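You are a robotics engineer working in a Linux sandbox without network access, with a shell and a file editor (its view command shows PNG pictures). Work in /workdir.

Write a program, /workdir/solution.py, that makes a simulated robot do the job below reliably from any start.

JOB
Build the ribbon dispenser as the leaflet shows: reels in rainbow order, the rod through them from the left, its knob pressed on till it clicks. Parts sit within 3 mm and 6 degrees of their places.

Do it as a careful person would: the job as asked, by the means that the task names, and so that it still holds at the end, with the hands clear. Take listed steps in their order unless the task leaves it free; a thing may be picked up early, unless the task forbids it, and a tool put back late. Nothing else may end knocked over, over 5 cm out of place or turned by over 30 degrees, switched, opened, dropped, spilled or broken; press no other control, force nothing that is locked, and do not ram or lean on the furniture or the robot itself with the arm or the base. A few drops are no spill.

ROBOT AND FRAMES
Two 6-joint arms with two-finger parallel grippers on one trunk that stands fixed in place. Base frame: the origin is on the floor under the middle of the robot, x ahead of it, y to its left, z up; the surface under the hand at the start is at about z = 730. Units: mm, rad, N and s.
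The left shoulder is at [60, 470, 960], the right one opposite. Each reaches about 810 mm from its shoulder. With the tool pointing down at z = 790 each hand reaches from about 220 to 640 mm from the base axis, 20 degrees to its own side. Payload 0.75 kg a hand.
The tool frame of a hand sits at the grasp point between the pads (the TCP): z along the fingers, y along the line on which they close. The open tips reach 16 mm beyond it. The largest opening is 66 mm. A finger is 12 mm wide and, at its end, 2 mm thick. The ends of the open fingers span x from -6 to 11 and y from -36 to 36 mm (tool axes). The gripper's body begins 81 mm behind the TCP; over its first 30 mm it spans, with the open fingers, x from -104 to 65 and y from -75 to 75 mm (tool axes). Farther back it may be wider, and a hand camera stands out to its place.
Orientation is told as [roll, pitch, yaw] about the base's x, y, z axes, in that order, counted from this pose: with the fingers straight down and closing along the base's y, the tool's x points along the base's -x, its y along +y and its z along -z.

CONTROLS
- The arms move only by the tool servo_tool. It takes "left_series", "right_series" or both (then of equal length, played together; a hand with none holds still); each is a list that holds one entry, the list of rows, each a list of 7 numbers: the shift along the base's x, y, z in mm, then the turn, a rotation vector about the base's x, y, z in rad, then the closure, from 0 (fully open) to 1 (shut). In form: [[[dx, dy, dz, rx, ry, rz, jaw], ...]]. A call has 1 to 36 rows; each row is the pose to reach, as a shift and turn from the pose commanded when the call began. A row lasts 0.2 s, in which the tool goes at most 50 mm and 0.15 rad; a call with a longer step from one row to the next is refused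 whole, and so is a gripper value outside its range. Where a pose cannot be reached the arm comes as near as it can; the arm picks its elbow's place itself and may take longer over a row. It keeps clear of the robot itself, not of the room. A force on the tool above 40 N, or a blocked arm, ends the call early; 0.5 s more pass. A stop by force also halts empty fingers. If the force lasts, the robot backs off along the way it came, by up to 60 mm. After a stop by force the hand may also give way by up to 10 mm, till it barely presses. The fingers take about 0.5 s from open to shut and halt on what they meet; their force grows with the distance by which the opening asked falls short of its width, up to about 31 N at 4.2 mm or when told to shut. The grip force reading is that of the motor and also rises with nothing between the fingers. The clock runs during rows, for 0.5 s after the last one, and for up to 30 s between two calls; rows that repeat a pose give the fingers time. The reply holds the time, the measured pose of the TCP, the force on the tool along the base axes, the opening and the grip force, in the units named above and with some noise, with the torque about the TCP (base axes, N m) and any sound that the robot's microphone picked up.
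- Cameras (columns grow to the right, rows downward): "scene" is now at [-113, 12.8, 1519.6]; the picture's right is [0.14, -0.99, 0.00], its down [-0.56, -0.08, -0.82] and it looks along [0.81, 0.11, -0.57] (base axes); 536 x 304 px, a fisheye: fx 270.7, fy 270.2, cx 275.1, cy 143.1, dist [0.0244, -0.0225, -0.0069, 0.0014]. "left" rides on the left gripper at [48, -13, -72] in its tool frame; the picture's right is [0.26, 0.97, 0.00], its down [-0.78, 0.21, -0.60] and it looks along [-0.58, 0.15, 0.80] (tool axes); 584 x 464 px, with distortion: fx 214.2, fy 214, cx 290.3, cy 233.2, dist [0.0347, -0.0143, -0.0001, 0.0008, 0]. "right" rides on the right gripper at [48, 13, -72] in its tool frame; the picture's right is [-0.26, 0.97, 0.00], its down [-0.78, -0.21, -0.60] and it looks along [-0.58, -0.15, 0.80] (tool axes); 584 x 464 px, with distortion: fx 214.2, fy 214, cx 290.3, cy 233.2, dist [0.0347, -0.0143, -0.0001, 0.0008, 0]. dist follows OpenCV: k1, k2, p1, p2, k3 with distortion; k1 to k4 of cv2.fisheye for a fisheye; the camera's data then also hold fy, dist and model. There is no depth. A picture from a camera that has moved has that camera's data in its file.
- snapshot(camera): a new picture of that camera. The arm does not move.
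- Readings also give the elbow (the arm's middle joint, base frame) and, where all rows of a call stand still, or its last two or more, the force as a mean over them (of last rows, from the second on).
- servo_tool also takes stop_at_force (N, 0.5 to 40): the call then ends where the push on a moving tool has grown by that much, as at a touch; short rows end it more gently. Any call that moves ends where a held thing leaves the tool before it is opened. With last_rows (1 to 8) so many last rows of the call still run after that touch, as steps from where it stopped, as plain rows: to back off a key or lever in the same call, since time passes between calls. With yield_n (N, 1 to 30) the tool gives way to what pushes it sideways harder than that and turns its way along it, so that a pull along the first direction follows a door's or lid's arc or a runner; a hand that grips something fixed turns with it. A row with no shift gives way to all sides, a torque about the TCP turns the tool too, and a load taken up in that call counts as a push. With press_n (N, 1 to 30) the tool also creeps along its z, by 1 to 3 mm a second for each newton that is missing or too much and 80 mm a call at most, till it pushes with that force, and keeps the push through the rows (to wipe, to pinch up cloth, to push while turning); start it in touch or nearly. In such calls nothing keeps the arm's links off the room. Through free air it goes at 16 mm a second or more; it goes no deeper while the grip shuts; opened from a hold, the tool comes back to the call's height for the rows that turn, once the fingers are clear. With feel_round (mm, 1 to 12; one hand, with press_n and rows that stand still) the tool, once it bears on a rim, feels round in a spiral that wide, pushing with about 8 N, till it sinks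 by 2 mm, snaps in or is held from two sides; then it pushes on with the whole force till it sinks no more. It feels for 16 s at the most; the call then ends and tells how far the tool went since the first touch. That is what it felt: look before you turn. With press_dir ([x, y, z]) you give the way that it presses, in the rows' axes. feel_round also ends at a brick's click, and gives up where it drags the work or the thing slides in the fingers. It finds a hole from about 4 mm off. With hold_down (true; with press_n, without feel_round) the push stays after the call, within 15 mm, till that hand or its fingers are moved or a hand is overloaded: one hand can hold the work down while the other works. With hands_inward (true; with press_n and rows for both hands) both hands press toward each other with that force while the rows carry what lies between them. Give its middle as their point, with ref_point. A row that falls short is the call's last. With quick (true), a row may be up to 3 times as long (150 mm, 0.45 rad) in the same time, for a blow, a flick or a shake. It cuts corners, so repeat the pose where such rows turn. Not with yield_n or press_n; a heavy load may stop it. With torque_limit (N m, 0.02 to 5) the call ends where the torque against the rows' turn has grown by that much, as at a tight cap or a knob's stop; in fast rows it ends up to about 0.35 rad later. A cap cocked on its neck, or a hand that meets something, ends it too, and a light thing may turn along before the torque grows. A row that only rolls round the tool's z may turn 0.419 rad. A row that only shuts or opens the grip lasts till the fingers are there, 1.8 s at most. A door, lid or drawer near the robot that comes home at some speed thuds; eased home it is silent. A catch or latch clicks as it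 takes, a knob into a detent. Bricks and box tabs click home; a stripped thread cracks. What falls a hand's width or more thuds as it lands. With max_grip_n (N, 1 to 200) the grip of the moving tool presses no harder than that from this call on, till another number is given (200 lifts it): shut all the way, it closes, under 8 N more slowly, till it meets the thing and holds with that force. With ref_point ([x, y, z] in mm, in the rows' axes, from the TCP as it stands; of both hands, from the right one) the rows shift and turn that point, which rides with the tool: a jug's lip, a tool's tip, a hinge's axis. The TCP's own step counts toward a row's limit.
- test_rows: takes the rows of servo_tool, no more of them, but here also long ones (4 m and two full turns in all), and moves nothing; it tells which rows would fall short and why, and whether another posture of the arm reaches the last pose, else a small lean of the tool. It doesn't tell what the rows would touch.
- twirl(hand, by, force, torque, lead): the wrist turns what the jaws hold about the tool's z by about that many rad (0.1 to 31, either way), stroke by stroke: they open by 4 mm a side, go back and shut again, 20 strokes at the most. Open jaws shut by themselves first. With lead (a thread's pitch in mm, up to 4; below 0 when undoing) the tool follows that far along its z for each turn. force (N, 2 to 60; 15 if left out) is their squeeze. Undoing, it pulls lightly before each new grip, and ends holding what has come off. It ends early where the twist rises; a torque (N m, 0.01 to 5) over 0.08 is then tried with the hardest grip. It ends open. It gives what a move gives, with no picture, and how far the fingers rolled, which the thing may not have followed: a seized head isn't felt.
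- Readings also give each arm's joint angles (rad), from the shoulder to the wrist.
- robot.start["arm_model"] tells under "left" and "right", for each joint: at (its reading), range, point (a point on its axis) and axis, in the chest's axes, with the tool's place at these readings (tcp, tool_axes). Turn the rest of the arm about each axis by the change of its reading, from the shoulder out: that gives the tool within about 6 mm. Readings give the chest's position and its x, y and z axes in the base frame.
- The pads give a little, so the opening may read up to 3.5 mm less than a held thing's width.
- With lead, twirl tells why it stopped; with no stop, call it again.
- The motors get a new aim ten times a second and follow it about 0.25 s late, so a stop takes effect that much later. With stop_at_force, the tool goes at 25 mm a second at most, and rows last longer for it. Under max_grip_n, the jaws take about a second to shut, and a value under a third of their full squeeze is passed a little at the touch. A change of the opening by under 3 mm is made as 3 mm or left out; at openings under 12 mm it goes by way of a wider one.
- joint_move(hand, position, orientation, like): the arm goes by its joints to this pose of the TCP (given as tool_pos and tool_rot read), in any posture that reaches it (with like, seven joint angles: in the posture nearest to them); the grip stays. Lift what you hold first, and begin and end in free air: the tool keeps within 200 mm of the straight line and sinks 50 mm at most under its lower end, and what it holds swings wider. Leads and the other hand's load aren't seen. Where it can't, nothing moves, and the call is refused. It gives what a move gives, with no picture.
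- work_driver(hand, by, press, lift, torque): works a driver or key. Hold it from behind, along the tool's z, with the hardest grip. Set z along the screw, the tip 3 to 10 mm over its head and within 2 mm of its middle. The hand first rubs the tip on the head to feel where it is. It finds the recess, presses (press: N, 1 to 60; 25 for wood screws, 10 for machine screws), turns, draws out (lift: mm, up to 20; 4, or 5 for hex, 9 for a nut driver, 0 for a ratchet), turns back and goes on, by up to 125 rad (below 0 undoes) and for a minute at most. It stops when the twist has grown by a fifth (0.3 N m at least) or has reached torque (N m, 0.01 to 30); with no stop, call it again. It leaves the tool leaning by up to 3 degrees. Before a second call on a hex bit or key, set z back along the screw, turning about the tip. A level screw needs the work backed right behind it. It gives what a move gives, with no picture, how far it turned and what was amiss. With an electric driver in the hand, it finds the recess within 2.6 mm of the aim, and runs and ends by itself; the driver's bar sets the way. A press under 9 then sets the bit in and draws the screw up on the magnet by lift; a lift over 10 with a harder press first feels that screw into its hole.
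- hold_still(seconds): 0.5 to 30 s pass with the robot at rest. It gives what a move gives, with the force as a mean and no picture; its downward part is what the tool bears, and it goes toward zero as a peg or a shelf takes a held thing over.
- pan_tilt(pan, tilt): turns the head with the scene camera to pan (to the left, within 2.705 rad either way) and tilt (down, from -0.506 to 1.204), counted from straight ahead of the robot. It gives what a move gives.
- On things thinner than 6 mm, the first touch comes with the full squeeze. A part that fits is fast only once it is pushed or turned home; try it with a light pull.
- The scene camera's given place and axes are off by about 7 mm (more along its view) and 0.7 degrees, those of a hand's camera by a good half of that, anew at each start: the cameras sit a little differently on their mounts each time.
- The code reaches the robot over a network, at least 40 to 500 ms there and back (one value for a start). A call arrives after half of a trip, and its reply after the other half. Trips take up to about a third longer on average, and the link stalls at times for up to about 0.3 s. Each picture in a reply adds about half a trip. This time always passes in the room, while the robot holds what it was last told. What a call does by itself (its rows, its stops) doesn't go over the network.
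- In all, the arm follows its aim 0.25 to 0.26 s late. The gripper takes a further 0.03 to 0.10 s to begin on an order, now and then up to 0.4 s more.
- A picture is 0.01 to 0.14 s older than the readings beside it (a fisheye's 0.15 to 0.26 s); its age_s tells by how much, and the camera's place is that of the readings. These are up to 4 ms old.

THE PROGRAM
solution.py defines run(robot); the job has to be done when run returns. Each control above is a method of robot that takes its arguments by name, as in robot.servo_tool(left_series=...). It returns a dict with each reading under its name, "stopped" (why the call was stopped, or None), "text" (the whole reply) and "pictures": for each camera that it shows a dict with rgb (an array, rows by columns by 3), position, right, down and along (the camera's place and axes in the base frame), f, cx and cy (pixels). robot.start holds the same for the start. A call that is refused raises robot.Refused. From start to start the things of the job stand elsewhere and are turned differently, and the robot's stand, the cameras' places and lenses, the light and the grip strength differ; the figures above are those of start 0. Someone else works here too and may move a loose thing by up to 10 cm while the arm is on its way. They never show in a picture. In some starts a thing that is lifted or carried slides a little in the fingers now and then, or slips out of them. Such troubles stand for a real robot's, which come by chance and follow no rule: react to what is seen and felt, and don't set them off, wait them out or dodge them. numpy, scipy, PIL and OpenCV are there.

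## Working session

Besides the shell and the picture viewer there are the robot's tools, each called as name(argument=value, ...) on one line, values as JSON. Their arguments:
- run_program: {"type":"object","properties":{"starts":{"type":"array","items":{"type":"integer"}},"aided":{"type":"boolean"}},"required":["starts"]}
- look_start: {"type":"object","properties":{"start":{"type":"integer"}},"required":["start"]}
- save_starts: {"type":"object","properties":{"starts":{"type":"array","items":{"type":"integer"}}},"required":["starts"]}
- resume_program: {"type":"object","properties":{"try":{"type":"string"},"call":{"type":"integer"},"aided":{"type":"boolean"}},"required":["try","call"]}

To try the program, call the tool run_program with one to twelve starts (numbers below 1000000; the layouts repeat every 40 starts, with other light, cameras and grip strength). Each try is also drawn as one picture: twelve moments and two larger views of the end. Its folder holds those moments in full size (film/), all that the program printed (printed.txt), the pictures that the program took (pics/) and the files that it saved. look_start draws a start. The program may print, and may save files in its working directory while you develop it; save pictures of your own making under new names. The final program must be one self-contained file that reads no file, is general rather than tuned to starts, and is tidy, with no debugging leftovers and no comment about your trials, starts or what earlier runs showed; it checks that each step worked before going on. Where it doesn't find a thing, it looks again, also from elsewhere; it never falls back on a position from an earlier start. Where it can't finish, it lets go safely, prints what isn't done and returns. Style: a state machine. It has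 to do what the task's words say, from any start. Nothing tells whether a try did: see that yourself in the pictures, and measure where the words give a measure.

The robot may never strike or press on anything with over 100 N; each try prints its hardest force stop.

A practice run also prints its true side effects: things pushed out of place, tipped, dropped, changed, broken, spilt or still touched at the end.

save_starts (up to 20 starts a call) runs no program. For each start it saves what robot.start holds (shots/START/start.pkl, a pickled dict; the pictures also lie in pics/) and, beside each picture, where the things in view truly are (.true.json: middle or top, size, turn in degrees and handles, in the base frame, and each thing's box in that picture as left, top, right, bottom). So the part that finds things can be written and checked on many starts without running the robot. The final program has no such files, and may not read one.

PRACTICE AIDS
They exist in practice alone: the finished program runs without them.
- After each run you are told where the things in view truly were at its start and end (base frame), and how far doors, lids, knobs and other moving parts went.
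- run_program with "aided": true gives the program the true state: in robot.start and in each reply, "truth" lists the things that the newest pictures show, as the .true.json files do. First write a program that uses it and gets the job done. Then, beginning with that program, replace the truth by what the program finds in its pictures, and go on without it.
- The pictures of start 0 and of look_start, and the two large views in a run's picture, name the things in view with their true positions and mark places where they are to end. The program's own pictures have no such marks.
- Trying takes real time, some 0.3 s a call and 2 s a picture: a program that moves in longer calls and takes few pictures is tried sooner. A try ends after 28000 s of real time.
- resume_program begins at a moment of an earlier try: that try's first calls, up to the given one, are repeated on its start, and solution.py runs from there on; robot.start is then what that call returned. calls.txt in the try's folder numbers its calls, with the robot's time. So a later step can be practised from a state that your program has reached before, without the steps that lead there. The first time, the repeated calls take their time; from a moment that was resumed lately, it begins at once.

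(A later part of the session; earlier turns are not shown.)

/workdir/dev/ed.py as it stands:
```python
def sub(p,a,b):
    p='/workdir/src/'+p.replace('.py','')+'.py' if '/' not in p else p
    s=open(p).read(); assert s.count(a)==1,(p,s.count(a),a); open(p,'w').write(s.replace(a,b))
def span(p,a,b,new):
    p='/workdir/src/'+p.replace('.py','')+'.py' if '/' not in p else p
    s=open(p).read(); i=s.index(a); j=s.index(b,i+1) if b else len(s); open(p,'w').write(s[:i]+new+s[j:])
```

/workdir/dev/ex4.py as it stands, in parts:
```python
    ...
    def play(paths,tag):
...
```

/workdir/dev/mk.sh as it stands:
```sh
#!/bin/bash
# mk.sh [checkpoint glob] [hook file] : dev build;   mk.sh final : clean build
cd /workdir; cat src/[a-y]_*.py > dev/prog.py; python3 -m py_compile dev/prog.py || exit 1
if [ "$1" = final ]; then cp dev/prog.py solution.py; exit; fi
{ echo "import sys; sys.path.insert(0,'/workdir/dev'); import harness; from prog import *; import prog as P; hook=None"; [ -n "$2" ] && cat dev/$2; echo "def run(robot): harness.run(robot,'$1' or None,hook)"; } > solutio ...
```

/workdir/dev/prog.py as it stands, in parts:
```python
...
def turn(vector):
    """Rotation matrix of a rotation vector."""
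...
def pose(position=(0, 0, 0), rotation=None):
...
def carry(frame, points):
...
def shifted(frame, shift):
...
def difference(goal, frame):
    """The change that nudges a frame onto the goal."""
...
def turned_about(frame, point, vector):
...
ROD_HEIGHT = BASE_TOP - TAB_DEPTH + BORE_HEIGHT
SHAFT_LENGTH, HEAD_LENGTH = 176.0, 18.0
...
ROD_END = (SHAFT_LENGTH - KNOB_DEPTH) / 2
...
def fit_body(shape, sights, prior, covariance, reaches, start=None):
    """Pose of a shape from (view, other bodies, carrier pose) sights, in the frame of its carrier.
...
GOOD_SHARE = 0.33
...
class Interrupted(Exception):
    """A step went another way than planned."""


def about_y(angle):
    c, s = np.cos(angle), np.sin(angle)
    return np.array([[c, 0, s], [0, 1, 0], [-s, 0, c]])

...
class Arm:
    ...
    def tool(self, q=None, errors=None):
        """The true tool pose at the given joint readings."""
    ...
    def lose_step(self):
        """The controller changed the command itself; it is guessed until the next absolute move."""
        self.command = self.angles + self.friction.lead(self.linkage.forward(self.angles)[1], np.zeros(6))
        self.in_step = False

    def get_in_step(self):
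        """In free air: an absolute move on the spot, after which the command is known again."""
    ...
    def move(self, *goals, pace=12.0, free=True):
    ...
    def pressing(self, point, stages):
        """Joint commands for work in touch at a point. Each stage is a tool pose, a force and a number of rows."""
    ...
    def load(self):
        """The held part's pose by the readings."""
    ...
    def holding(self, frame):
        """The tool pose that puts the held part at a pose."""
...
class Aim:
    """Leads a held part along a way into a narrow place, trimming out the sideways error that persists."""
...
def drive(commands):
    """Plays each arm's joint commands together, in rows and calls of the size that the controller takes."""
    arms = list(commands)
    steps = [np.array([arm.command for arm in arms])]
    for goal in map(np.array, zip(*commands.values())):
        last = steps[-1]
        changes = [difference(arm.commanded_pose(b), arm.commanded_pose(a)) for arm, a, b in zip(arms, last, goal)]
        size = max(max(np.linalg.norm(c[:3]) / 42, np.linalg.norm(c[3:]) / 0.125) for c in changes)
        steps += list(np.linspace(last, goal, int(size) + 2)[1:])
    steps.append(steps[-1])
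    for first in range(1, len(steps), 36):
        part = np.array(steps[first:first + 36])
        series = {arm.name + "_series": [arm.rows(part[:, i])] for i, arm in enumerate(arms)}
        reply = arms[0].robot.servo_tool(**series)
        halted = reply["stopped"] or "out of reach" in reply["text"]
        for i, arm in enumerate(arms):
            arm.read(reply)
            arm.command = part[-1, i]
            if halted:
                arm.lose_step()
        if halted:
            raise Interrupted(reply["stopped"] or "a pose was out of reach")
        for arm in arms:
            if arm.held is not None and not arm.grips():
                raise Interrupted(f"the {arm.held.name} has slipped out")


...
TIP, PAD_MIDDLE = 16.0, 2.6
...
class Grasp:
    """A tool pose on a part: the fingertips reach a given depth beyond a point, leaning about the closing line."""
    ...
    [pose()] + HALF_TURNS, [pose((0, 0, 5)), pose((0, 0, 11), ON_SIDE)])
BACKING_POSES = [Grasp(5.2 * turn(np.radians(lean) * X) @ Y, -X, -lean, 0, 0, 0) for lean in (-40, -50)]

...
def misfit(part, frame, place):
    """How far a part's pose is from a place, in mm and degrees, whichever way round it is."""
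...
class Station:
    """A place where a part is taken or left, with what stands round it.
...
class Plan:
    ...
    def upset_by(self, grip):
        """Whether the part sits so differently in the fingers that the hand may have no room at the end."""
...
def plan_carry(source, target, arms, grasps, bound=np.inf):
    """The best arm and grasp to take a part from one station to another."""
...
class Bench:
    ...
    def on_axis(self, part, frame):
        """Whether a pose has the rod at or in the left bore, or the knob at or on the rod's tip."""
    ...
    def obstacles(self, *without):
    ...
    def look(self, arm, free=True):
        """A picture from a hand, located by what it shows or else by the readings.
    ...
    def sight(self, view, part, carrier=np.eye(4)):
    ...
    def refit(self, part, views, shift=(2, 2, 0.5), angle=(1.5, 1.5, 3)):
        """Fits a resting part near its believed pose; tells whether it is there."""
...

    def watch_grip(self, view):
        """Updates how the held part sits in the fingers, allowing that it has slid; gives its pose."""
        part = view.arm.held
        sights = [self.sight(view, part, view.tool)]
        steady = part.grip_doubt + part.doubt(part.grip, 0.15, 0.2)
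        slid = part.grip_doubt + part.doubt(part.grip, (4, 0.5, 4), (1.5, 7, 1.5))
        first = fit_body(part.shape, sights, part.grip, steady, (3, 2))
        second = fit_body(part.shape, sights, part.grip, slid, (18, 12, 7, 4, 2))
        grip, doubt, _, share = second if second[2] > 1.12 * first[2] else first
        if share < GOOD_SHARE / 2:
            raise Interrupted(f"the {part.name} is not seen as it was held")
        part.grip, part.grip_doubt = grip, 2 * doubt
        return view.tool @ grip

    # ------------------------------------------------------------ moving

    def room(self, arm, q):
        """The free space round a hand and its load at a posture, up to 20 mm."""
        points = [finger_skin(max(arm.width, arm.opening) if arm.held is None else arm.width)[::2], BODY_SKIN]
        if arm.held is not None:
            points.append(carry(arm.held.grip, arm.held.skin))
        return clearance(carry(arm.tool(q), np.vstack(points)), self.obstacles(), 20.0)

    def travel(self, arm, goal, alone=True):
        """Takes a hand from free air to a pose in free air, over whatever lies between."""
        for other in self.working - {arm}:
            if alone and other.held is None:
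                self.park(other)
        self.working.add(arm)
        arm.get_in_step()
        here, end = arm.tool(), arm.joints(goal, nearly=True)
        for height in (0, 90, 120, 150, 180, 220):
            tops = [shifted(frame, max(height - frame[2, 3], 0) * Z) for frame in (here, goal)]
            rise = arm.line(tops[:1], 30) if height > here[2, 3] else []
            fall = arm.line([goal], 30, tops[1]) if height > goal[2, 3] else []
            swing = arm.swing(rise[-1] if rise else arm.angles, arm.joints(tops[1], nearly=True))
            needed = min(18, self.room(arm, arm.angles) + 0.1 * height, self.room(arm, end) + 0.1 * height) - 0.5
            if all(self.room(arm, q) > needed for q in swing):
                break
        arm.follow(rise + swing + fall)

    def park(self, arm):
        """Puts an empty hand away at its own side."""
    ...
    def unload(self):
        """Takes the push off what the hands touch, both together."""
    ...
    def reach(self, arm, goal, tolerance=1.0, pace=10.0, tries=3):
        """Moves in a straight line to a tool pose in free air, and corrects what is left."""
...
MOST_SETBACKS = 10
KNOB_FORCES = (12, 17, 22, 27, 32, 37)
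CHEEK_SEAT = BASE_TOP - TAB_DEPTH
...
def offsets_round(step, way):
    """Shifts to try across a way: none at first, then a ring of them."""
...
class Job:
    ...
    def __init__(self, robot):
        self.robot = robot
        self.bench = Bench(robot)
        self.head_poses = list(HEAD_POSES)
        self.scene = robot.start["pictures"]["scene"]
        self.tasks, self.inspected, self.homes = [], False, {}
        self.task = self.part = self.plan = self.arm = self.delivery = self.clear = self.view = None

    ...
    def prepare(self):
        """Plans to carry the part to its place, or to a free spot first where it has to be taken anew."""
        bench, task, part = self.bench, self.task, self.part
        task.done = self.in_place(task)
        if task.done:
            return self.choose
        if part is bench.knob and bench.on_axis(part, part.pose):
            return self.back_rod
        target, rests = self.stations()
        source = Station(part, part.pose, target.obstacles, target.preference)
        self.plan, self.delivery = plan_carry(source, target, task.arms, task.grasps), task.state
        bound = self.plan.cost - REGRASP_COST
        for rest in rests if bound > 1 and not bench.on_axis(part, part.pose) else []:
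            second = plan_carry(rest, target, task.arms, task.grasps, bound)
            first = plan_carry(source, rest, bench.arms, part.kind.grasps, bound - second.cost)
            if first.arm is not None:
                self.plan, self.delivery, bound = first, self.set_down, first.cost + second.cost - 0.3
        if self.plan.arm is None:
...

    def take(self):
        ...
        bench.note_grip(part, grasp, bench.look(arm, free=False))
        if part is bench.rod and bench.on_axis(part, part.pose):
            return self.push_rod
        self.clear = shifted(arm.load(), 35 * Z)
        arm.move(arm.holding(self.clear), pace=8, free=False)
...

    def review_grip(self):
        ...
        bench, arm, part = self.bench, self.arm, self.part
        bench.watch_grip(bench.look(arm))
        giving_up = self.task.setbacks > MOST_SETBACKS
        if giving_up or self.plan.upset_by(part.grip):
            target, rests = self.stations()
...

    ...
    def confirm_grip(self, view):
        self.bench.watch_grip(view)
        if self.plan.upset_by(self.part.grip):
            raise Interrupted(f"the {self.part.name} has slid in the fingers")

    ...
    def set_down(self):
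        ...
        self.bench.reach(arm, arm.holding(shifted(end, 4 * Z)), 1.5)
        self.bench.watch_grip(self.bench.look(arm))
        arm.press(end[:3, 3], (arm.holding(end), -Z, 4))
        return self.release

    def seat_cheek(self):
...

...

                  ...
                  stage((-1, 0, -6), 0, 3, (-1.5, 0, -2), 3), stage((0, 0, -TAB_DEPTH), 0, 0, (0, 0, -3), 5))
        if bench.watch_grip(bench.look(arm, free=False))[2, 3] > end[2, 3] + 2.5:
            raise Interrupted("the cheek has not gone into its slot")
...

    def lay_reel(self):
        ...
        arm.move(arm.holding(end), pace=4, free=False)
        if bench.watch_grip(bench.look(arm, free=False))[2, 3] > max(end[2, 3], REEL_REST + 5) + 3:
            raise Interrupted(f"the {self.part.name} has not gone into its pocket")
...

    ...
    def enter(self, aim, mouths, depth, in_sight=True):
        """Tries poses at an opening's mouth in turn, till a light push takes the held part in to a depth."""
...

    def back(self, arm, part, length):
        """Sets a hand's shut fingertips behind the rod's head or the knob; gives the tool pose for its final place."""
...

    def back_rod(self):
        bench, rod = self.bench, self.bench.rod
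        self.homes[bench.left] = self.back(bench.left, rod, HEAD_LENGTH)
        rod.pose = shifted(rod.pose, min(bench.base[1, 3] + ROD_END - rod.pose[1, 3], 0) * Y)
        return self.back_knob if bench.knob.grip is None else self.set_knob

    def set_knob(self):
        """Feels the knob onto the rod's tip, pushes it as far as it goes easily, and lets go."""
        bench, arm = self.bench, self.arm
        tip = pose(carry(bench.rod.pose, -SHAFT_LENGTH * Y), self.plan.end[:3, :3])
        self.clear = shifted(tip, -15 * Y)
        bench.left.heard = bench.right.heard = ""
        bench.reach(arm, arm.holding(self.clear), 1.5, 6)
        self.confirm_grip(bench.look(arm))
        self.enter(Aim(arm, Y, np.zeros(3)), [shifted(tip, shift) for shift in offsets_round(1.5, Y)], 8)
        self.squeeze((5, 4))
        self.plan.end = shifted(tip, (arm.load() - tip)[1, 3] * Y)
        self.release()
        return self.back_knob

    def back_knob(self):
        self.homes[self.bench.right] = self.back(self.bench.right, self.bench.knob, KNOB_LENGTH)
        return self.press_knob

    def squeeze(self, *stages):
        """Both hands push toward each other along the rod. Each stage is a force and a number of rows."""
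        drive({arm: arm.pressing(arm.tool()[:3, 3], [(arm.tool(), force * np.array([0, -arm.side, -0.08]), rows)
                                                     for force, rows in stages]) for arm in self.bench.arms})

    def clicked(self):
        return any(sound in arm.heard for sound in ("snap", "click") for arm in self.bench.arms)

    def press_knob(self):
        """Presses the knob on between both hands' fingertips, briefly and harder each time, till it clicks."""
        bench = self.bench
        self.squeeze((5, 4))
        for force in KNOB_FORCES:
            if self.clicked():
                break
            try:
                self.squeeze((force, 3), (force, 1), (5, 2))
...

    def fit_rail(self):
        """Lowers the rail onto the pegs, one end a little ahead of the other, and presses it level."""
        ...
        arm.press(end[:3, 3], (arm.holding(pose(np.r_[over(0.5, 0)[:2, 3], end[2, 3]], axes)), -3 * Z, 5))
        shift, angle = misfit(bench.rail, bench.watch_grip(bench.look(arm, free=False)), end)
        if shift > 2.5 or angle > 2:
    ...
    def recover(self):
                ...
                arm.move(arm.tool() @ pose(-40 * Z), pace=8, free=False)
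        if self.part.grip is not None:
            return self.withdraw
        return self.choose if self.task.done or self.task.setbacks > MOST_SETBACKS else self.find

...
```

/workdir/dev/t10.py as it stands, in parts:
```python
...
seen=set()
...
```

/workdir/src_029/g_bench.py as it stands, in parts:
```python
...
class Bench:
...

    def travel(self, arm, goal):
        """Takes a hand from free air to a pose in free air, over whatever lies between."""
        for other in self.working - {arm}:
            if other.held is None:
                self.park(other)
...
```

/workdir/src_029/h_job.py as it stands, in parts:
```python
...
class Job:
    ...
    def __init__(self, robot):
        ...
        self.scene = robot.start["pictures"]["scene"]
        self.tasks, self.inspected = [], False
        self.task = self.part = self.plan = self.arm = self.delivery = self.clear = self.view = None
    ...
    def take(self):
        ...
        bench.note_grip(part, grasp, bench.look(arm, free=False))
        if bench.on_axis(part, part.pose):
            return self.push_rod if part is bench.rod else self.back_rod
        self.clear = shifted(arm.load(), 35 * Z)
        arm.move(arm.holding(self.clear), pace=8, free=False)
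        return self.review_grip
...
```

```bash
cd /workdir; cat src/c_vision.py
```

```text
# ---------------------------------------------------------------- seeing

def cast(eye, rays, bodies):
    """First hit of unit rays on (shape, pose) bodies: its distance, body, colour and normal."""
    reach = np.full(len(rays), np.inf)
    which = np.full(len(rays), -1)
    colour = np.zeros((len(rays), 3))
    normal = np.zeros((len(rays), 3))
    for number, (shape, frame) in enumerate(bodies):
        origin, local = carry(inverse(frame), eye), rays @ frame[:3, :3]
        offsets = shape.middles - origin
        along = offsets @ local.T
        beyond = ((offsets ** 2).sum(1) - shape.radii ** 2)[:, None]
        close = (beyond < 0) | ((along > 0) & (along ** 2 > beyond))
        for i in np.flatnonzero(close.any(1)):
            planes, chosen = shape.pieces[i].planes, np.flatnonzero(close[i])
            slope = local[chosen] @ planes[:, :3].T + 1e-12
            cross = -(planes[:, :3] @ origin + planes[:, 3]) / slope
            entries = np.where(slope < 0, cross, -np.inf)
            face, entry = entries.argmax(1), entries.max(1)
            hit = (entry < np.where(slope > 0, cross, np.inf).min(1)) & (entry > 0) & (entry < reach[chosen])
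            chosen = chosen[hit]
            reach[chosen], which[chosen], colour[chosen] = entry[hit], number, shape.colours[i]
            normal[chosen] = planes[face[hit], :3] @ frame[:3, :3].T
    return reach, which, colour, normal


def tint(rgb):
    """Hue and saturation as a vector that does not depend on brightness."""
    logs = np.log(np.maximum(rgb, 0) + 8.0)
    return logs - logs.mean(-1, keepdims=True)


class View:
    """A picture with its lens. Image points are those of an ideal pinhole camera, counted from its axis."""

    def __init__(self, picture):
        self.rgb = np.asarray(picture["rgb"], np.float32)
        self.f = picture["f"]
        self.scale = np.array([picture["f"], picture["fy"]])
        self.centre = np.array([picture["cx"], picture["cy"]])
        self.dist = np.asarray(picture["dist"], float)
        self.fisheye = picture["model"] == "fisheye"
        axes = nearest_rotation(np.c_[picture["right"], picture["down"], picture["along"]])
        self.given = pose(picture["position"], axes)
        self.pose = self.covariance = self.located = self.neutral = self.light = None
        self.arm = self.angles = self.tool = self.fingers = None

    def pixels(self, points):
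        flat, k = points / self.f, self.dist
        x, y = flat[..., 0], flat[..., 1]
        r2 = x * x + y * y
        if self.fisheye:
            r = np.sqrt(r2) + 1e-9
            t = np.arctan(r)
            bent = flat * (t * (1 + k[0] * t ** 2 + k[1] * t ** 4 + k[2] * t ** 6 + k[3] * t ** 8) / r)[..., None]
        else:
            capped = np.minimum(r2, 3.6)
            gain = 1 + k[0] * capped + k[1] * capped ** 2 + k[4] * capped ** 3
            bent = np.stack([x * gain + 2 * k[2] * x * y + k[3] * (r2 + 2 * x * x),
                             y * gain + k[2] * (r2 + 2 * y * y) + 2 * k[3] * x * y], -1)
        return bent * self.scale + self.centre

    def project(self, points):
        """Image points and depths of points in the board frame."""
        local = (points - self.pose[:3, 3]) @ self.pose[:3, :3]
        return self.f * local[..., :2] / np.maximum(local[..., 2:], 1e-3), local[..., 2]

    def rays(self, points):
        return unit(np.c_[points, np.full(len(points), self.f)]) @ self.pose[:3, :3].T

    def shows(self, points, depth, margin=5):
        pixels = self.pixels(np.clip(points, -2000, 2000))
        inside = (pixels > margin) & (pixels < np.array(self.rgb.shape[1::-1]) - 1 - margin)
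        return inside.all(-1) & (depth > 8)

    def sample(self, points):
        pixels = self.pixels(points).astype(np.float32)
        grid = pixels.reshape(len(points), -1, 2)
        found = cv2.remap(self.rgb, grid, None, cv2.INTER_LINEAR, borderMode=cv2.BORDER_REPLICATE)
        return found.reshape(*pixels.shape[:-1], 3)

    def across(self, points, tangents):
        """Image points, image normals and depths of samples on edges."""
        spots, depth = self.project(points)
        way = unit(self.project(points + 0.05 * tangents)[0] - spots)
        return spots, np.c_[-way[:, 1], way[:, 0]], depth

    def profiles(self, spots, normals, reach, length):
        """Colours along each normal in half pixels, averaged along the edge."""
        offsets = np.arange(-reach, reach + 0.1, 0.5)
        ways = np.c_[normals[:, 1], -normals[:, 0]]
        along = np.linspace(-length, length, 2 * round(length) + 1)
        points = (spots[:, None, None] + offsets[:, None, None] * normals[:, None, None]
                  + along[:, None] * ways[:, None, None])
        return offsets, self.sample(points).mean(2)

    def pull(self, points, normals):
        """How far each image point moves along its normal per mm that its point moves."""
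        spots, depth = self.project(points)
        local = np.c_[self.f * normals, -(spots * normals).sum(1)] / np.maximum(depth, 1)[:, None]
        return local @ self.pose[:3, :3].T


def peaks(offsets, response, floor):
    """Local maxima of each row: their places to a fraction of a pixel, and their heights."""
    a, b, c = response[:, :-2], response[:, 1:-1], response[:, 2:]
    found = (b > a) & (b >= c) & (b > floor)
    places = offsets[1:-1] + 0.25 * (a - c) / np.minimum(a - 2 * b + c, -1e-9) * found
    return places, b * found


class Traces:
    """Samples on the model's lines in one view, each with the lines in the picture that it may match."""

    def __init__(self, points, spots, normals, places, merits, trust=0.0):
        order = np.argsort(-merits * np.exp(-(places / max(np.abs(places).max(initial=1), 1)) ** 2), axis=1)[:, :4]
        self.points, self.normals, self.trust = points, normals, trust
        self.places = np.take_along_axis(places, order, 1) + (spots * normals).sum(1)[:, None]
        self.merits = np.take_along_axis(merits, order, 1)

    def match(self, view, points, width):
        """Each sample's way to its best line in pixels, and the weight of that match."""
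        gaps = self.places - (view.project(points)[0] * self.normals).sum(1)[:, None]
        weights = self.merits / (1 + (gaps / width) ** 2) ** 2
        best = weights.argmax(1)[:, None]
        return np.take_along_axis(gaps, best, 1)[:, 0], np.take_along_axis(weights, best, 1)[:, 0]


def no_traces():
    return Traces(np.empty((0, 3)), np.empty((0, 2)), np.empty((0, 2)), np.empty((0, 4)), np.empty((0, 4)))


def thinned(spots, normals, cell):
    """Indices of one sample per image cell and direction."""
    heading = np.round(np.arctan2(normals[:, 1], normals[:, 0]) * 4 / np.pi) % 4
    keys = np.c_[np.floor(spots / cell), heading] @ [8192, 4, 1]
    return np.unique(keys, return_index=True)[1]


def edge_traces(view, traced, bodies, reach, cell=3.0):
    """Traces of the visible edges of the bodies with the given indices."""
    eye, rows = view.pose[:3, 3], []
    for number in traced:
        shape, frame = bodies[number]
        edges = shape.edges
        sight = unit(carry(inverse(frame), eye) - edges[:, :3])
        first, second = (sight * edges[:, 6:9]).sum(1), (sight * edges[:, 9:]).sum(1)
        sharp = (edges[:, 6:9] * edges[:, 9:]).sum(1) < 0.87
        keep = ((first * second < 0) | (sharp & (first > 0))) & (np.abs((sight * edges[:, 3:6]).sum(1)) < 0.96)
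        rows.append(np.c_[carry(frame, edges[keep, :3]), edges[keep, 3:6] @ frame[:3, :3].T])
    rows = np.vstack(rows)
    spots, normals, depth = view.across(rows[:, :3], rows[:, 3:])
    keep = view.shows(spots, depth)
    points, spots, normals = rows[keep, :3], spots[keep], normals[keep]
    distance = np.linalg.norm(points - eye, axis=1)
    keep = cast(eye, view.rays(spots), bodies)[0] > distance - 1.5
    keep = np.flatnonzero(keep)[thinned(spots[keep], normals[keep], cell)]
    if len(keep) == 0:
        return no_traces()
    points, spots, normals, distance = points[keep], spots[keep], normals[keep], distance[keep]

    steps = np.array([-3.2, -1.0, 1.0, 3.2])
    beside = (spots[:, None] + steps[:, None] * normals[:, None]).reshape(-1, 2)
    far, _, colour, facing = (a.reshape(len(spots), 4, -1) for a in cast(eye, view.rays(beside), bodies))
    finger = (colour == COLOURS["black"]).all(2) & (far[..., 0] < distance[:, None] + 3)
    unknown = np.isinf(far[:, 1:3, 0]).any(1)
    shade = colour * (0.75 + 0.25 * facing[..., 2:])
    hue = np.where(unknown[:, None], 0, tint(colour[:, 2]) - tint(colour[:, 1]))
    light = np.where(unknown, 0, np.log((shade[:, 2].sum(1) + 1) / (shade[:, 1].sum(1) + 1)))
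    distinct = (colour[:, 1] != colour[:, 2]).any(1)
    crease = (facing[:, 1] * facing[:, 2]).sum(1) < 0.6
    crowded = (colour[:, 0] != colour[:, 1]).any(1) | (colour[:, 2] != colour[:, 3]).any(1)
    trust = np.where(distinct, 1.0, 0.4 * crease) * np.where(crowded, 0.35, 1.0) * ~finger.any(1)
    keep = trust > 0
    if not keep.any():
        return no_traces()
    points, spots, normals, hue, light, trust = (a[keep] for a in (points, spots, normals, hue, light, trust))

    offsets, colours = view.profiles(spots, normals, reach + 3, 1.5)
    slope = 2 * gaussian_filter1d(colours, 1.6, axis=1, order=1, mode="nearest")
    relative = (slope / (colours + 8))[:, 1:-1]
    places, heights = peaks(offsets, np.linalg.norm(slope, axis=2), 1.5)
    strength = np.linalg.norm(relative, axis=2)
    merits = (heights > 0) * (np.abs(places) <= reach) * strength ** 2 / (strength ** 2 + 0.07 ** 2)
    hue_size = np.linalg.norm(hue, axis=1)[:, None]
    hue_seen = (relative * unit(hue)[:, None]).sum(2) / (hue_size * 0.06 + 1e-9)
    merits *= np.where(hue_size > 0.2, np.clip(hue_seen, 0.05, 1), 1)
    merits *= np.where((np.abs(light) > 0.55)[:, None] & (relative.sum(2) * light[:, None] < 0), 0.25, 1)
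    return Traces(points, spots, normals, places, merits * trust[:, None], trust.sum())


def grid_samples():
    xs, ys = (np.arange(low + GRID_PITCH, high - 1, GRID_PITCH) for low, high in (MAT[:2], MAT[2:]))
    parts = (0.28 * GRID_PITCH, 0.5 * GRID_PITCH, 0.72 * GRID_PITCH)
    along_y = [(x, y + d, 0, *Y) for x in xs for y in ys[:-1] for d in parts]
    return np.array(along_y + [(x + d, y, 0, *X) for x in xs[:-1] for y in ys for d in parts])


GRID = grid_samples()


def grid_traces(view, bodies, reach):
    """Traces of the thin lines on the mat."""
    points, tangents = GRID[:, :3], GRID[:, 3:]
    spots, normals, depth = view.across(points, tangents)
    pitch = np.abs((view.pull(points, normals) * np.cross(tangents, Z)).sum(1)) * GRID_PITCH
    keep = np.flatnonzero(view.shows(spots, depth, 8) & (pitch > 9))
    keep = keep[thinned(spots[keep], normals[keep], 6)]
    beside = (spots[keep, None] + np.array([-4, 4])[:, None] * normals[keep, None]).reshape(-1, 2)
    colour = cast(view.pose[:3, 3], view.rays(beside), bodies)[2].reshape(-1, 2, 3)
    keep = keep[(colour == COLOURS["mat"]).all((1, 2))]
    if len(keep) == 0:
        return no_traces()
    offsets, colours = view.profiles(spots[keep], normals[keep], reach + 5, 3.5)
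    grey = np.log(colours.mean(2) + 8)
    places, heights = peaks(offsets, -4 * gaussian_filter1d(grey, 2.6, axis=1, order=2, mode="nearest"), 0.002)
    smooth = gaussian_filter1d(grey, 1.5, axis=1, mode="nearest")
    even = np.abs(np.roll(smooth, 7, 1) - np.roll(smooth, -7, 1))[:, 1:-1] < 0.1
    within = np.abs(places) <= np.minimum(reach, pitch[keep, None] / 2)
    merits = even * within * heights ** 2 / (heights ** 2 + 0.008 ** 2)
    return Traces(points[keep], spots[keep], normals[keep], places, merits)


def solve(frame, prior, covariance, terms, reach, rounds=4):
    """Robust least squares for one pose; terms(frame, width) gives the rows, gaps and weights of the matches."""
    stiffness = np.linalg.inv(covariance)
    for width in np.geomspace(max(0.45 * reach, 0.7), max(0.2 * reach, 0.7), rounds):
        rows, gaps, weights = terms(frame, width)
        weights = weights / (1.3 * width) ** 2
        information = rows.T @ (rows * weights[:, None]) + stiffness
        change = np.linalg.solve(information, rows.T @ (gaps * weights) + stiffness @ difference(prior, frame))
        frame = nudged(frame, change)
    return frame, np.linalg.inv(information)


def fit_camera(view, bodies, prior, covariance, reaches, start=None):
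    """Sets the view's pose from the mat's lines and the first two bodies, the board and the base.

    Returns the score of the matches, and the share of the edges that match plus that of the mat's lines."""
    view.pose = prior if start is None else start
    for reach in reaches:
        sets = [edge_traces(view, [0, 1], bodies, reach, 3.0 if reach < 5 else 6.0)]
        if reach < 10:
            sets.append(grid_traces(view, bodies, reach))

        def terms(frame, width):
            view.pose = frame
            parts = []
            for traces in sets:
                pull = -view.pull(traces.points, traces.normals)
                rows = np.c_[pull, np.cross(traces.points - frame[:3, 3], pull)]
                parts.append((rows, *traces.match(view, traces.points, width)))
            return [np.concatenate(column) for column in zip(*parts)]

        view.pose, view.covariance = solve(view.pose, prior, covariance, terms, reach)
    matched = [traces.match(view, traces.points, 1.0)[1].sum() for traces in sets]
    return sum(matched), matched[0] / (sets[0].trust + 5) + matched[1] / (len(sets[1].points) + 20)


def fit_body(shape, sights, prior, covariance, reaches, start=None):
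    """Pose of a shape from (view, other bodies, carrier pose) sights, in the frame of its carrier.

    Returns the pose, its covariance, and the score and share of matches."""
    frame = prior if start is None else start
    for reach in reaches:
        sets = []
        for view, bodies, carrier in sights:
            traces = edge_traces(view, [0], [(shape, carrier @ frame)] + bodies, reach, 2.0)
            sets.append((view, carrier, traces, carry(inverse(carrier @ frame), traces.points)))

        def terms(frame, width):
            parts = []
            for view, carrier, traces, local in sets:
                points = carry(carrier @ frame, local)
                pull = view.pull(points, traces.normals) @ carrier[:3, :3]
                rows = np.c_[pull, np.cross(local @ frame[:3, :3].T, pull)]
                parts.append((rows, *traces.match(view, points, width)))
            return [np.concatenate(column) for column in zip(*parts)]

        frame, result = solve(frame, prior, covariance, terms, reach)
    score = terms(frame, 1.0)[2].sum()
    return frame, result, score, score / (sum(traces.trust for _, _, traces, _ in sets) + 3)
```

```bash
cd /workdir; cat src/d_search.py src/a_geometry.py
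```

```text
# ---------------------------------------------------------------- searching

GOOD_SHARE = 0.33
GOOD_COLOUR = 0.45
LEAST_MATCH, FAIR_MATCH, SURE_MATCH = 0.64, 0.8, 0.93
BOARD_SLIDE = spread((8, 8, 0), (0, 0, 1))


def softened(view, sigma):
    """A copy of the view with a blurred picture."""
    result = copy.copy(view)
    result.rgb = cv2.GaussianBlur(view.rgb, (0, 0), sigma)
    return result


def correlation(a, b, valid):
    count = valid.sum(-1, keepdims=True) + 1e-9
    a, b = ((v - (v * valid).sum(-1, keepdims=True) / count) * valid for v in (a, b))
    return (a * b).sum(-1) / np.sqrt((a * a).sum(-1) * (b * b).sum(-1) + 1e-9)


def match_board(view, camera, bodies, shifts, yaws, grain):
    """Slides the kit's pattern of colour and light over the picture; gives the best camera pose and its match."""
    eye = camera[:3, 3]
    ground = np.array(list(itertools.product(np.arange(MAT[0] - 30, MAT[1] + 31, grain),
                                             np.arange(MAT[2] - 30, MAT[3] + 31, grain), [-6.0])))
    rays = unit(ground - eye)
    distance, which, colour, _ = cast(eye, rays, bodies)
    points = np.where(which[:, None] < 0, ground, eye + rays * np.nan_to_num(distance, posinf=0)[:, None])
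    mat, table = (colour == COLOURS["mat"]).all(1), which < 0
    chroma = np.minimum(np.linalg.norm(tint(colour), axis=1), 0.8) * ~table
    soft = softened(view, 0.4 * grain * view.f / np.linalg.norm(eye))
    results = []
    for yaw, group in itertools.product(yaws, np.array_split(shifts, len(shifts) // 200 + 1)):
        soft.pose = turned_about(camera, eye, yaw * Z)
        spots, depth = soft.project(points - group[:, None])
        seen = soft.sample(spots)
        valid = soft.shows(spots, depth) & (seen.max(2) > 45)
        hues, ground_seen = tint(seen), (valid & mat)[..., None]
        hues -= (hues * ground_seen).sum(1, keepdims=True) / (ground_seen.sum(1, keepdims=True) + 1e-9)
        scores = (0.75 * correlation(np.minimum(np.linalg.norm(hues, axis=2), 0.6), chroma, valid & ~table)
                  + 0.25 * correlation(np.log(seen.mean(2) + 8), table, valid & (mat | table)))
        scores *= np.minimum(valid.mean(1) / 0.4, 1)
        results.append((scores.max(), shifted(soft.pose, group[scores.argmax()])))
    return max(results, key=lambda result: result[0])[::-1]


def lattice(half_x, half_y, step):
    return np.array(list(itertools.product(np.arange(-half_x, half_x + 0.1, step),
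                                           np.arange(-half_y, half_y + 0.1, step), [0.0])))


def find_board(view, bodies):
    """The board's rough pose in the robot's frame from a head picture, and how well it matches."""
    camera = shifted(view.given, -np.array([450, 0, TABLE_HEIGHT + 6]))
    camera, _ = match_board(view, camera, bodies, lattice(180, 288, 18), [0], 16)
    camera, match = match_board(view, camera, bodies, lattice(18, 18, 6), np.radians([-8, -4, 0, 4, 8]), 10)
    return view.given @ inverse(camera), match


def image_doubt(view, camera, covariance):
    """How many pixels the kit may lie from where it is expected."""
    shift, angle = np.sqrt(np.trace(covariance[:3, :3])), np.sqrt(np.trace(covariance[3:, 3:]))
    return view.f * (shift / max(camera[2, 3], 80) + angle)


def locate(view, bodies, prior, covariance):
    """Finds the view's pose, from ever wider starts while the match is in doubt; tells whether it is found."""
    draws, fits = np.random.default_rng(0), [(0, 0, prior, covariance)]

    def best():
        return max(fits, key=lambda fit: fit[0])

    def search_round(centre):
        for attempt in range(10):
            change = draws.normal(size=6) * np.r_[5, 5, 3, 0.012 + 0.4 * np.sqrt(np.diag(covariance)[3:])] * (attempt > 0)
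            change[:3] -= np.cross(change[3:], -centre[2, 3] * Z)
            wide = 3 * (covariance + BOARD_SLIDE) + spread(2, 0.8)
            fits.append((*fit_camera(view, bodies, prior, wide, (16, 11, 7, 4, 2), nudged(centre, change)),
                         view.pose, view.covariance))
            if best()[1] > SURE_MATCH:
                break

    doubt = image_doubt(view, prior, covariance)
    if doubt < 6:
        score, match = fit_camera(view, bodies, prior, 3 * covariance + spread(0.8, 0.25), (6, 3, 2))
        fits.append((1.12 * score, match, view.pose, view.covariance))
    if doubt < 15 and best()[1] < SURE_MATCH:
        search_round(prior)
    if best()[1] < FAIR_MATCH:
        centre = match_board(view, prior, bodies, lattice(48, 48, 8), np.radians([-6, -3, 0, 3, 6]), 12)[0]
        search_round(match_board(view, centre, bodies, lattice(6, 6, 3), np.radians([-1.5, 0, 1.5]), 7)[0])
    _, match, view.pose, view.covariance = best()
    return match > LEAST_MATCH


def balance(view, bodies):
    """Notes the mat's tint and light in a located view; colours are judged against them."""
    spots, depth = view.project(GRID[::3, :3] + [6, 6, 0])
    spots = spots[view.shows(spots, depth)]
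    mat = (cast(view.pose[:3, 3], view.rays(spots), bodies)[2] == COLOURS["mat"]).all(1)
    seen = view.sample(spots[mat]) if mat.sum() > 10 else np.full((1, 3), 100.0)
    view.neutral, view.light = np.median(tint(seen), 0), np.median(seen.mean(1))


def resembles(view, seen, colours):
    """Which of the seen colours may be those of the model."""
    hues, wanted = tint(seen) - view.neutral, tint(np.asarray(colours, float))
    size, light = np.linalg.norm(wanted, axis=-1), seen.mean(1) / view.light
    coloured = ((hues * unit(wanted)).sum(1) > 0.35 * size) & ((unit(hues) * unit(wanted)).sum(1) > 0.88) & (light > 0.25)
    return np.where(size > 0.15, coloured, (light > 1.3) & (np.linalg.norm(hues, axis=1) < 0.25))


def face_colours(view, shape, frame, bodies):
    """The seen and the modelled colours on the visible faces of a shape."""
    spots, depth = view.project(carry(frame, shape.corners))
    low, high = np.clip(spots.min(0), -450, 450), np.clip(spots.max(0), -450, 450)
    spots = np.array(list(itertools.product(*np.linspace(low, high, 36).T)))
    spots = spots[view.shows(spots, np.full(len(spots), depth.max()))]
    _, which, colours, normals = cast(view.pose[:3, 3], view.rays(spots), [(shape, frame)] + bodies)
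    shaded_white = (colours == COLOURS["white"]).all(1) & (normals[:, 2] < 0.5)
    keep = (which == 0) & (colours.max(1, initial=0) > 125) & ~shaded_white
    return (view.sample(spots[keep]) if keep.any() else np.empty((0, 3))), colours[keep]


def evidence_map(view, bodies, colour, height, step):
    """A plan of the table at a height: +1 where an unknown thing has the colour, -1 where it has not, 0 if hidden."""
    xs, ys = np.arange(MAT[0] - 25, MAT[1] + 90, step), np.arange(MAT[2] - 50, MAT[3] + 40, step)
    points = np.stack([*np.meshgrid(xs, ys, indexing="ij"), np.full((len(xs), len(ys)), height)], -1)
    spots, depth = view.project(points)
    valid = view.shows(spots, depth) & (depth < 420)
    _, which, expected, _ = cast(view.pose[:3, 3], view.rays(spots[valid]), bodies)
    bare = (expected == COLOURS["mat"]).all(1) | ((which < 0) & (colour != "white"))
    alike = resembles(view, softened(view, 0.7).sample(spots)[valid], COLOURS[colour])
    evidence = np.zeros(valid.shape, np.float32)
    evidence[valid] = bare * np.where(alike, 1.0, -1.0)
    return evidence, points[0, 0]


def sightings(view, bodies, shape, colour, rests, step=2.5):
    """Likely poses of a thing lying somewhere in view, best first, each with the share of its outline that is filled."""
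    eye, results = view.pose[:3, 3], []
    height = 8.0
    evidence, corner = evidence_map(view, bodies, colour, height, step)
    blobs = cv2.morphologyEx((evidence > 0).astype(np.uint8), cv2.MORPH_OPEN, np.ones((3, 3), np.uint8))
    _, _, stats, centres = cv2.connectedComponentsWithStats(blobs)
    evidence = cv2.copyMakeBorder(evidence, 100, 100, 100, 100, cv2.BORDER_CONSTANT)
    for blob in np.argsort(-stats[1:, cv2.CC_STAT_AREA])[:3] + 1:
        row, column = np.round(centres[blob, ::-1]).astype(int)
        spot = corner + step * np.array([row, column, 0])
        window = evidence[row + 20:row + 181, column + 20:column + 181]
        for rest, yaw in itertools.product(rests, np.radians(np.arange(0, 360, 7.5))):
            frame = pose(rotation=turn(yaw * Z)) @ rest
            middle = carry(frame, shape.corners).mean(0)
            frame = shifted(frame, (eye + (spot - eye) * (eye[2] - middle[2]) / (eye[2] - height) - middle) * [1, 1, 0])
            stencil = np.zeros((121, 121), np.uint8)
            for piece in shape.pieces:
                rays = carry(frame, piece.corners) - eye
                flat = (eye + rays * (height - eye[2]) / rays[:, 2:] - spot)[:, 1::-1] / step + 60
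                cv2.fillConvexPoly(stencil, cv2.convexHull(np.round(8 * flat).astype(np.int32)), 1, shift=3)
            rim = cv2.dilate(stencil, np.ones((7, 7), np.uint8)) - stencil
            scores = (cv2.matchTemplate(window, stencil.astype(np.float32), cv2.TM_CCORR)
                      - cv2.matchTemplate(np.maximum(window, 0), rim.astype(np.float32), cv2.TM_CCORR))
            _, score, _, (x, y) = cv2.minMaxLoc(scores)
            results.append((score, score / stencil.sum(), shifted(frame, step * np.array([y - 20, x - 20, 0]))))
    return [result[1:] for result in sorted(results, key=lambda result: -result[0])]
"""Builds the ribbon dispenser with two arms.

All planning is done in the board frame: its origin lies on the mat under the middle of the
dispenser's base, x points away from the robot, y to the left along the rod, z up (mm, rad).
Each hand's camera is located by fitting a model of the kit to its picture; that corrects the
arm's readings and shows how a part sits in the fingers. A state machine runs the leaflet's steps.
"""
import copy
import itertools

import cv2
import numpy as np
from scipy.ndimage import gaussian_filter1d
from scipy.optimize import linear_sum_assignment
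from scipy.spatial import ConvexHull
from scipy.spatial.transform import Rotation

X, Y, Z = np.eye(3)


# ---------------------------------------------------------------- geometry

def unit(v):
    v = np.asarray(v, float)
    return v / (np.linalg.norm(v, axis=-1, keepdims=True) + 1e-12)


def turn(vector):
    """Rotation matrix of a rotation vector."""
    return cv2.Rodrigues(np.asarray(vector, float))[0]


def turn_vector(matrix):
    return Rotation.from_matrix(matrix).as_rotvec()


def nearest_rotation(matrix):
    u, _, vt = np.linalg.svd(matrix)
    return u @ vt


def pose(position=(0, 0, 0), rotation=None):
    result = np.eye(4)
    result[:3, 3] = position
    if rotation is not None:
        result[:3, :3] = rotation
    return result


def inverse(frame):
    return pose(-frame[:3, :3].T @ frame[:3, 3], frame[:3, :3].T)


def carry(frame, points):
    return np.asarray(points, float) @ frame[:3, :3].T + frame[:3, 3]


def shifted(frame, shift):
    return pose(frame[:3, 3] + shift, frame[:3, :3])


def nudged(frame, change):
    """The frame moved by a shift and a turn about its own origin, both in the outer axes."""
    return pose(frame[:3, 3] + change[:3], turn(change[3:]) @ frame[:3, :3])


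def difference(goal, frame):
    """The change that nudges a frame onto the goal."""
    return np.r_[goal[:3, 3] - frame[:3, 3], turn_vector(goal[:3, :3] @ frame[:3, :3].T)]


def between(first, last, share):
    return nudged(first, share * difference(last, first))


def turned_about(frame, point, vector):
    return pose(point, turn(vector)) @ pose(-np.asarray(point, float)) @ frame


def skew(v):
    return np.array([[0, -v[2], v[1]], [v[2], 0, -v[0]], [-v[1], v[0], 0]])


def both(rotation):
    """The 6 x 6 matrix that turns a shift and a turn together."""
    return np.kron(np.eye(2), rotation)


def spread(shift, angle, rotation=np.eye(3)):
    """Covariance of a pose from deviations in mm and degrees along the given axes."""
    sigma = np.r_[np.broadcast_to(shift, 3), np.radians(np.broadcast_to(angle, 3))]
    return both(rotation) @ np.diag(sigma ** 2) @ both(rotation).T


def degrees_between(a, b):
    return np.degrees(np.arccos(np.clip(np.dot(unit(a), unit(b)), -1, 1)))
```

```bash
cd /workdir; for r in runs/028_* runs/029_*; do echo "$r: $(grep -a PRINT $r/trace.txt | sed 's/.*PRINT //' | sort | uniq -c | awk '{$1=$1};1' | tr '\n' ';' | cut -c1-330)"; done; cat dev/sm.py
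```

```text
runs/028_start2: 1 stopped in row 5 (right hand): the arm was blocked; the commanded pose is now the measured one;1 the dispenser is built;
runs/028_start3: 1 the dispenser is built;1 the knob is not seen where it was left;1 the rail has not gone onto both pegs;
runs/028_start9: 1 the dispenser is built;1 the rod is not seen where it was left;
runs/029_start1: 1 the dispenser is built;2 the knob is not seen where it was left;
runs/029_start10: 1 no grasp is found for the tie rail;1 stopped in row 5 (right hand): the arm was blocked; the commanded pose is now the measured one;1 the dispenser is built;1 the rail has not gone onto both pegs;
runs/029_start11: 1 the cheek has not gone into its slot;1 the dispenser is built;1 the rod is not seen where it was left;
runs/029_start13: 1 not done: rod, knob, tie rail;1 the rod has to be done again;19 the rod is not seen as it was held;1 the rod is not seen where it was left;1 the rod is not where it was;
runs/029_start15: 1 the dispenser is built;1 the yellow reel is not seen where it was left;
runs/029_start18: 1 not done: knob, tie rail;4 the cheek has not gone into its slot;1 the cheek is not where it was;1 the knob is not where it was set down;11 the rod's end is not seen well;11 the rod's head is not where it was;
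runs/029_start23: 1 not done: blue reel, rod, knob, tie rail;11 the blue reel is not seen where it was left;
runs/029_start27: 1 the dispenser is built;1 the rod has met a reel;1 the rod is 2.6 mm and 0.8 degrees off its place;1 the rod is 2.6 mm and 1.1 degrees off its place;
runs/029_start39: 1 the dispenser is built;2 the knob is not seen where it was left;
runs/029_start4: 1 the dispenser is built;1 the knob is not seen where it was left;1 the orange reel has slid in the fingers;1 the rod has met a reel;
runs/029_start5: 1 the dispenser is built;
runs/029_start6: 1 the dispenser is built;8 the rail has not gone onto both pegs;1 the tie rail has slid in the fingers;1 the tie rail is 2.5 mm and 0.8 degrees off its place;
# sm.py runprefix : short summary of each try
import sys,glob,re
for d in sorted(glob.glob('/workdir/runs/'+sys.argv[1]+'*')):
    T=open(d+'/trace.txt').read().split('\n'); out=[]; st=None; n=0; aims=0; force=None
    for l in T:
        w=l.split()
        if len(w)<3: continue
        if w[2]=='STATE':
            if st in('push_rod','set_knob','fit_rail'): out.append(f'{st}:{aims}')
            if st=='press_knob': out.append(f'F{force}')
            st=w[3]; aims=0
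            if st in('set_down','recover','find','withdraw','turn_head'): out.append(f'[{w[0]} {st} {" ".join(w[4:])}]')
        elif w[2]=='aim': aims+=1
        elif w[2]=='force': force=w[3]
        elif w[2] in('PRINT','STOPPED'): out.append(f'<{w[0]} '+' '.join(w[3:])[:70]+'>')
        elif w[2]=='SOUND': out.append(f'({w[0]} '+' '.join(w[3:])[:40]+')')
        elif w[2]=='CAM' and 'FAILED' in l and 'locate' in l: out.append(f'!{w[0]}')
        elif w[2]=='END': out.append(f'real {w[4]}')
    print(d.split('/')[-1],*out)
```

```bash
cd /workdir/dev; cat > u.py <<'E'
from ed import *
span('h_job','    def back(self, arm, part, length):','    def fit_rail(self):','''    def back_rod(self):
        """Sets the left hand's shut fingertips behind the rod's head, where that is to end."""
        bench, arm, rod = self.bench, self.bench.left, self.bench.rod
        station = Station(rod, pose(carry(bench.base, (0, ROD_END, ROD_HEIGHT))), bench.obstacles(rod))
        plan = plan_carry(station, station, [arm], BACKING_POSES)
        if plan.arm is None:
            raise Interrupted("the rod's head cannot be reached")
        home, arm.opening = plan.end @ plan.grasp.pose, 0
        bench.travel(arm, shifted(home, 25 * Y))
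        if not bench.refit(rod, [bench.look(arm)], (0.5, 2, 0.4), (0.2, 0.2, 0.3)):
            raise Interrupted("the rod's head is not where it was")
        proud = max(rod.pose[1, 3] - plan.end[1, 3], 0)
        bench.reach(arm, shifted(home, (5 + proud) * Y), 1.0, 6)
        bench.look(arm)
        bench.reach(arm, home, 0.8, 3)
        rod.pose = shifted(rod.pose, -proud * Y)
        return self.set_knob

    def set_knob(self):
        """Feels the knob onto the rod's tip."""
        bench, arm = self.bench, self.arm
        tip = pose(carry(bench.rod.pose, -SHAFT_LENGTH * Y), self.plan.end[:3, :3])
        self.clear = shifted(tip, -15 * Y)
        bench.left.heard = bench.right.heard = ""
        bench.reach(arm, arm.holding(self.clear), 1.5, 6)
        self.confirm_grip(bench.look(arm))
        self.enter(Aim(arm, Y, np.zeros(3)), [shifted(tip, shift) for shift in offsets_round(1.5, Y)], 8)
        return self.press_knob

    def press_knob(self):
        """Both hands push along the rod, harder each time, till the knob clicks.

        What the arms cannot keep up is given as a short push on top of a steady one."""
        bench = self.bench
        homes = {arm: arm.tool() for arm in bench.arms}
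        for force in KNOB_FORCES:
            given = {arm: (arm.tool() - home)[1, 3] for arm, home in homes.items()}
            if self.clicked() or given[bench.right] - given[bench.left] > 9:
                break
            steady = min(force, STEADY_FORCE)
            stages = ((steady, 4), (force, 1), (force, 1), (steady, 1))
            with contextlib.suppress(Halted):
                drive({arm: arm.pressing(arm.tool()[:3, 3], [
                    (shifted(home, given[arm] * Y), push * np.array([0, -arm.side, -0.08]), rows) for push, rows in stages])
                    for arm, home in homes.items()})
            say('force', force, [difference(a.tool(), homes[a])[:3] for a in bench.arms])
        bench.unload()
        if not self.clicked():
            raise Interrupted("the knob has not clicked")
        return self.centre_rod

    def clicked(self):
        return any(sound in arm.heard for sound in ("snap", "click") for arm in self.bench.arms)

    def centre_rod(self):
        """Takes the left hand away and, by the knob, shifts the rod to the middle of its play."""
        bench, arm = self.bench, self.arm
        if bench.left in bench.working:
            bench.left.move(shifted(bench.left.tool(), 20 * Y), pace=6, free=False)
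            bench.park(bench.left)
        bench.seen_load(arm, free=False)
        start = arm.tool()
        for _ in range(4):
            more = self.plan.end[1, 3] - arm.load()[1, 3]
            if abs(more) > 0.7:
                arm.move(shifted(start, ((arm.tool() - start)[1, 3] + more) * Y), pace=3, free=False)
                bench.unload()
        bench.rod.pose = shifted(bench.rod.pose, (arm.load()[1, 3] + 2 * ROD_END - bench.rod.pose[1, 3]) * Y)
        return self.release

''')
sub('h_job','KNOB_FORCES = (12, 17, 22, 27, 32, 37)','KNOB_FORCES, STEADY_FORCE = (6, 11, 16, 21, 25, 29, 33, 37, 41), 16')
sub('h_job','self.tasks, self.inspected, self.homes = [], False, {}','self.tasks, self.inspected = [], False')
sub('h_job','''        if part is bench.knob and bench.on_axis(part, part.pose):
            return self.back_rod
''','')
sub('h_job','''        if part is bench.rod and bench.on_axis(part, part.pose):
            return self.push_rod
''','''        if bench.on_axis(part, part.pose):
            self.clear = shifted(arm.load(), 20 * arm.side * Y)
            return self.push_rod if part is bench.rod else self.centre_rod if self.clicked() else self.withdraw
''')
sub('h_job','''        bench.watch_grip(bench.look(arm))
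        giving_up = self.task.setbacks > MOST_SETBACKS
''','''        giving_up = not bench.watch_grip(bench.look(arm)) or self.task.setbacks > MOST_SETBACKS
''')
sub('h_job','''        self.bench.watch_grip(view)
        if self.plan.upset_by(self.part.grip):
''','''        seen = self.bench.watch_grip(view) or self.delivery == self.set_down
        if not seen or self.plan.upset_by(self.part.grip):
''')
sub('h_job','if bench.watch_grip(bench.look(arm, free=False))[2, 3] > end[2, 3] + 2.5:','if bench.seen_load(arm, free=False)[2, 3] > end[2, 3] + 2.5:')
sub('h_job','if bench.watch_grip(bench.look(arm, free=False))[2, 3] > max(','if bench.seen_load(arm, free=False)[2, 3] > max(')
sub('h_job','misfit(bench.rail, bench.watch_grip(bench.look(arm, free=False)), end)','misfit(bench.rail, bench.seen_load(arm, free=False), end)')
sub('h_job','        self.bench.watch_grip(self.bench.look(arm))\n','        self.bench.seen_load(arm)\n')
sub('h_job','        bench.watch_grip(bench.look(arm))\n        bench.reach(arm, stage','        bench.seen_load(arm)\n        bench.reach(arm, stage')
sub('h_job','''        if self.part.grip is not None:
            return self.withdraw
''','''        if self.part.grip is not None:
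            return self.centre_rod if self.part is bench.knob and self.clicked() else self.withdraw
''')
span('g_bench','    def watch_grip(self, view):','    # ------------------------------------------------------------ moving','''    def watch_grip(self, view):
        """Updates how the held part sits in the fingers, where it may have slid or swung; tells whether it is seen."""
        part = view.arm.held
        sights = [self.sight(view, part, view.tool)]
        steady = part.grip_doubt + part.doubt(part.grip, 0.15, 0.2)
        slid = part.grip_doubt + part.doubt(part.grip, (4, 0.5, 4), (1.5, 7, 1.5))
        grip, doubt, score, share = fit_body(part.shape, sights, part.grip, steady, (3, 2))
        for swing in np.radians([0, 12, -12, 25, -25, 45, -45, 70, -70]):
            start = turned_about(part.grip, (PAD_MIDDLE, 0, TIP - 5), swing * Y)
            fit = fit_body(part.shape, sights, start, slid, (18, 12, 7, 4, 2))
            if fit[2] > (1.5 if swing else 1.12) * score:
                grip, doubt, score, share = fit
            if share > GOOD_SHARE:
                break
        if share > GOOD_SHARE / 2:
            part.grip, part.grip_doubt = grip, 2 * doubt
        return share > GOOD_SHARE / 2

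    def seen_load(self, arm, free=True):
        """The held part's pose by a new picture."""
        view = self.look(arm, free)
        self.watch_grip(view)
        return view.tool @ arm.held.grip

''')
sub('g_bench','''    def travel(self, arm, goal, alone=True):''','''    def travel(self, arm, goal):''')
sub('g_bench','if alone and other.held is None:','if other.held is None:')
sub('f_parts','BACKING_POSES = [Grasp(5.2 * turn(np.radians(lean) * X) @ Y, -X, -lean, 0, 0, 0) for lean in (-40, -50)]',
 'BACKING_POSES = [Grasp(HEAD_LENGTH * Y + 5.2 * turn(np.radians(lean) * X) @ Y, -X, -lean, 0, 0, 0) for lean in (-40, -50)]')
sub('e_arm','''    """A step went another way than planned."""
''','''    """A step went another way than planned."""


class Halted(Interrupted):
    """The controller ended a move early."""
''')
sub('e_arm','raise Interrupted(reply["stopped"] or','raise Halted(reply["stopped"] or')
sub('e_arm','''        self.in_step = False

    def get_in_step''','''        self.in_step, self.force = False, np.zeros(3)

    def get_in_step''')
sub('a_geometry','import copy\n','import contextlib\nimport copy\n')
E
PYTHONPATH=. python3 u.py; ./mk.sh; cat t10.py; grep -a -h ' fit ' ../runs/029_start{1,4,5,6,11,15,39}/trace.txt | head -0
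```

```text
from lib import *
seen=set()
def desc(pl):
    if not pl.arm: return '---'
    T=pl.end@pl.grasp.pose; S=pl.start@pl.grasp.pose
    return '%s%.1f lean%d/%d q6 %.1f/%.1f'%(pl.arm.name[0],pl.cost,np.degrees(np.arcsin(T[1,2])),np.degrees(np.arcsin(T[0,2])),pl.arm.joints(S)[5],pl.arm.joints(T)[5])
for s in range(40):
    O=origin(s)
    if tuple(O) in seen: continue
    seen.add(tuple(O)); r=Fake(s); b=Bench(r)
    for a in b.arms: a.place_board(pose(O))
    for c,sd in zip(b.cheeks,SIGNS): c.pose=pose((0,sd*CHEEK_Y,4))
    for i,c in enumerate(b.reels): c.pose=pose((0,56.25-22.5*i,43.5))
    p=b.rod; obs=b.obstacles(p); g=pose((0,82.5,43.4))
    o=desc(plan_carry(Station(p,p.pose,obs,camera_at_left),Station(p,g,obs,camera_at_left),[b.left],ROD_KIND.grasps)); p.pose=g
    o+=' | '+desc(plan_carry(Station(p,g,obs),Station(p,g,obs),[b.left],end_grasps(ROD_KIND,-1)))
    p=b.knob; obs=b.obstacles(p); g=pose((0,-82.5,43.4))
    o+=' | '+desc(plan_carry(Station(p,p.pose,obs),Station(p,g,obs),[b.right],end_grasps(KNOB_KIND,1)))
    print(s,O[:2].astype(int),o,flush=True)
```

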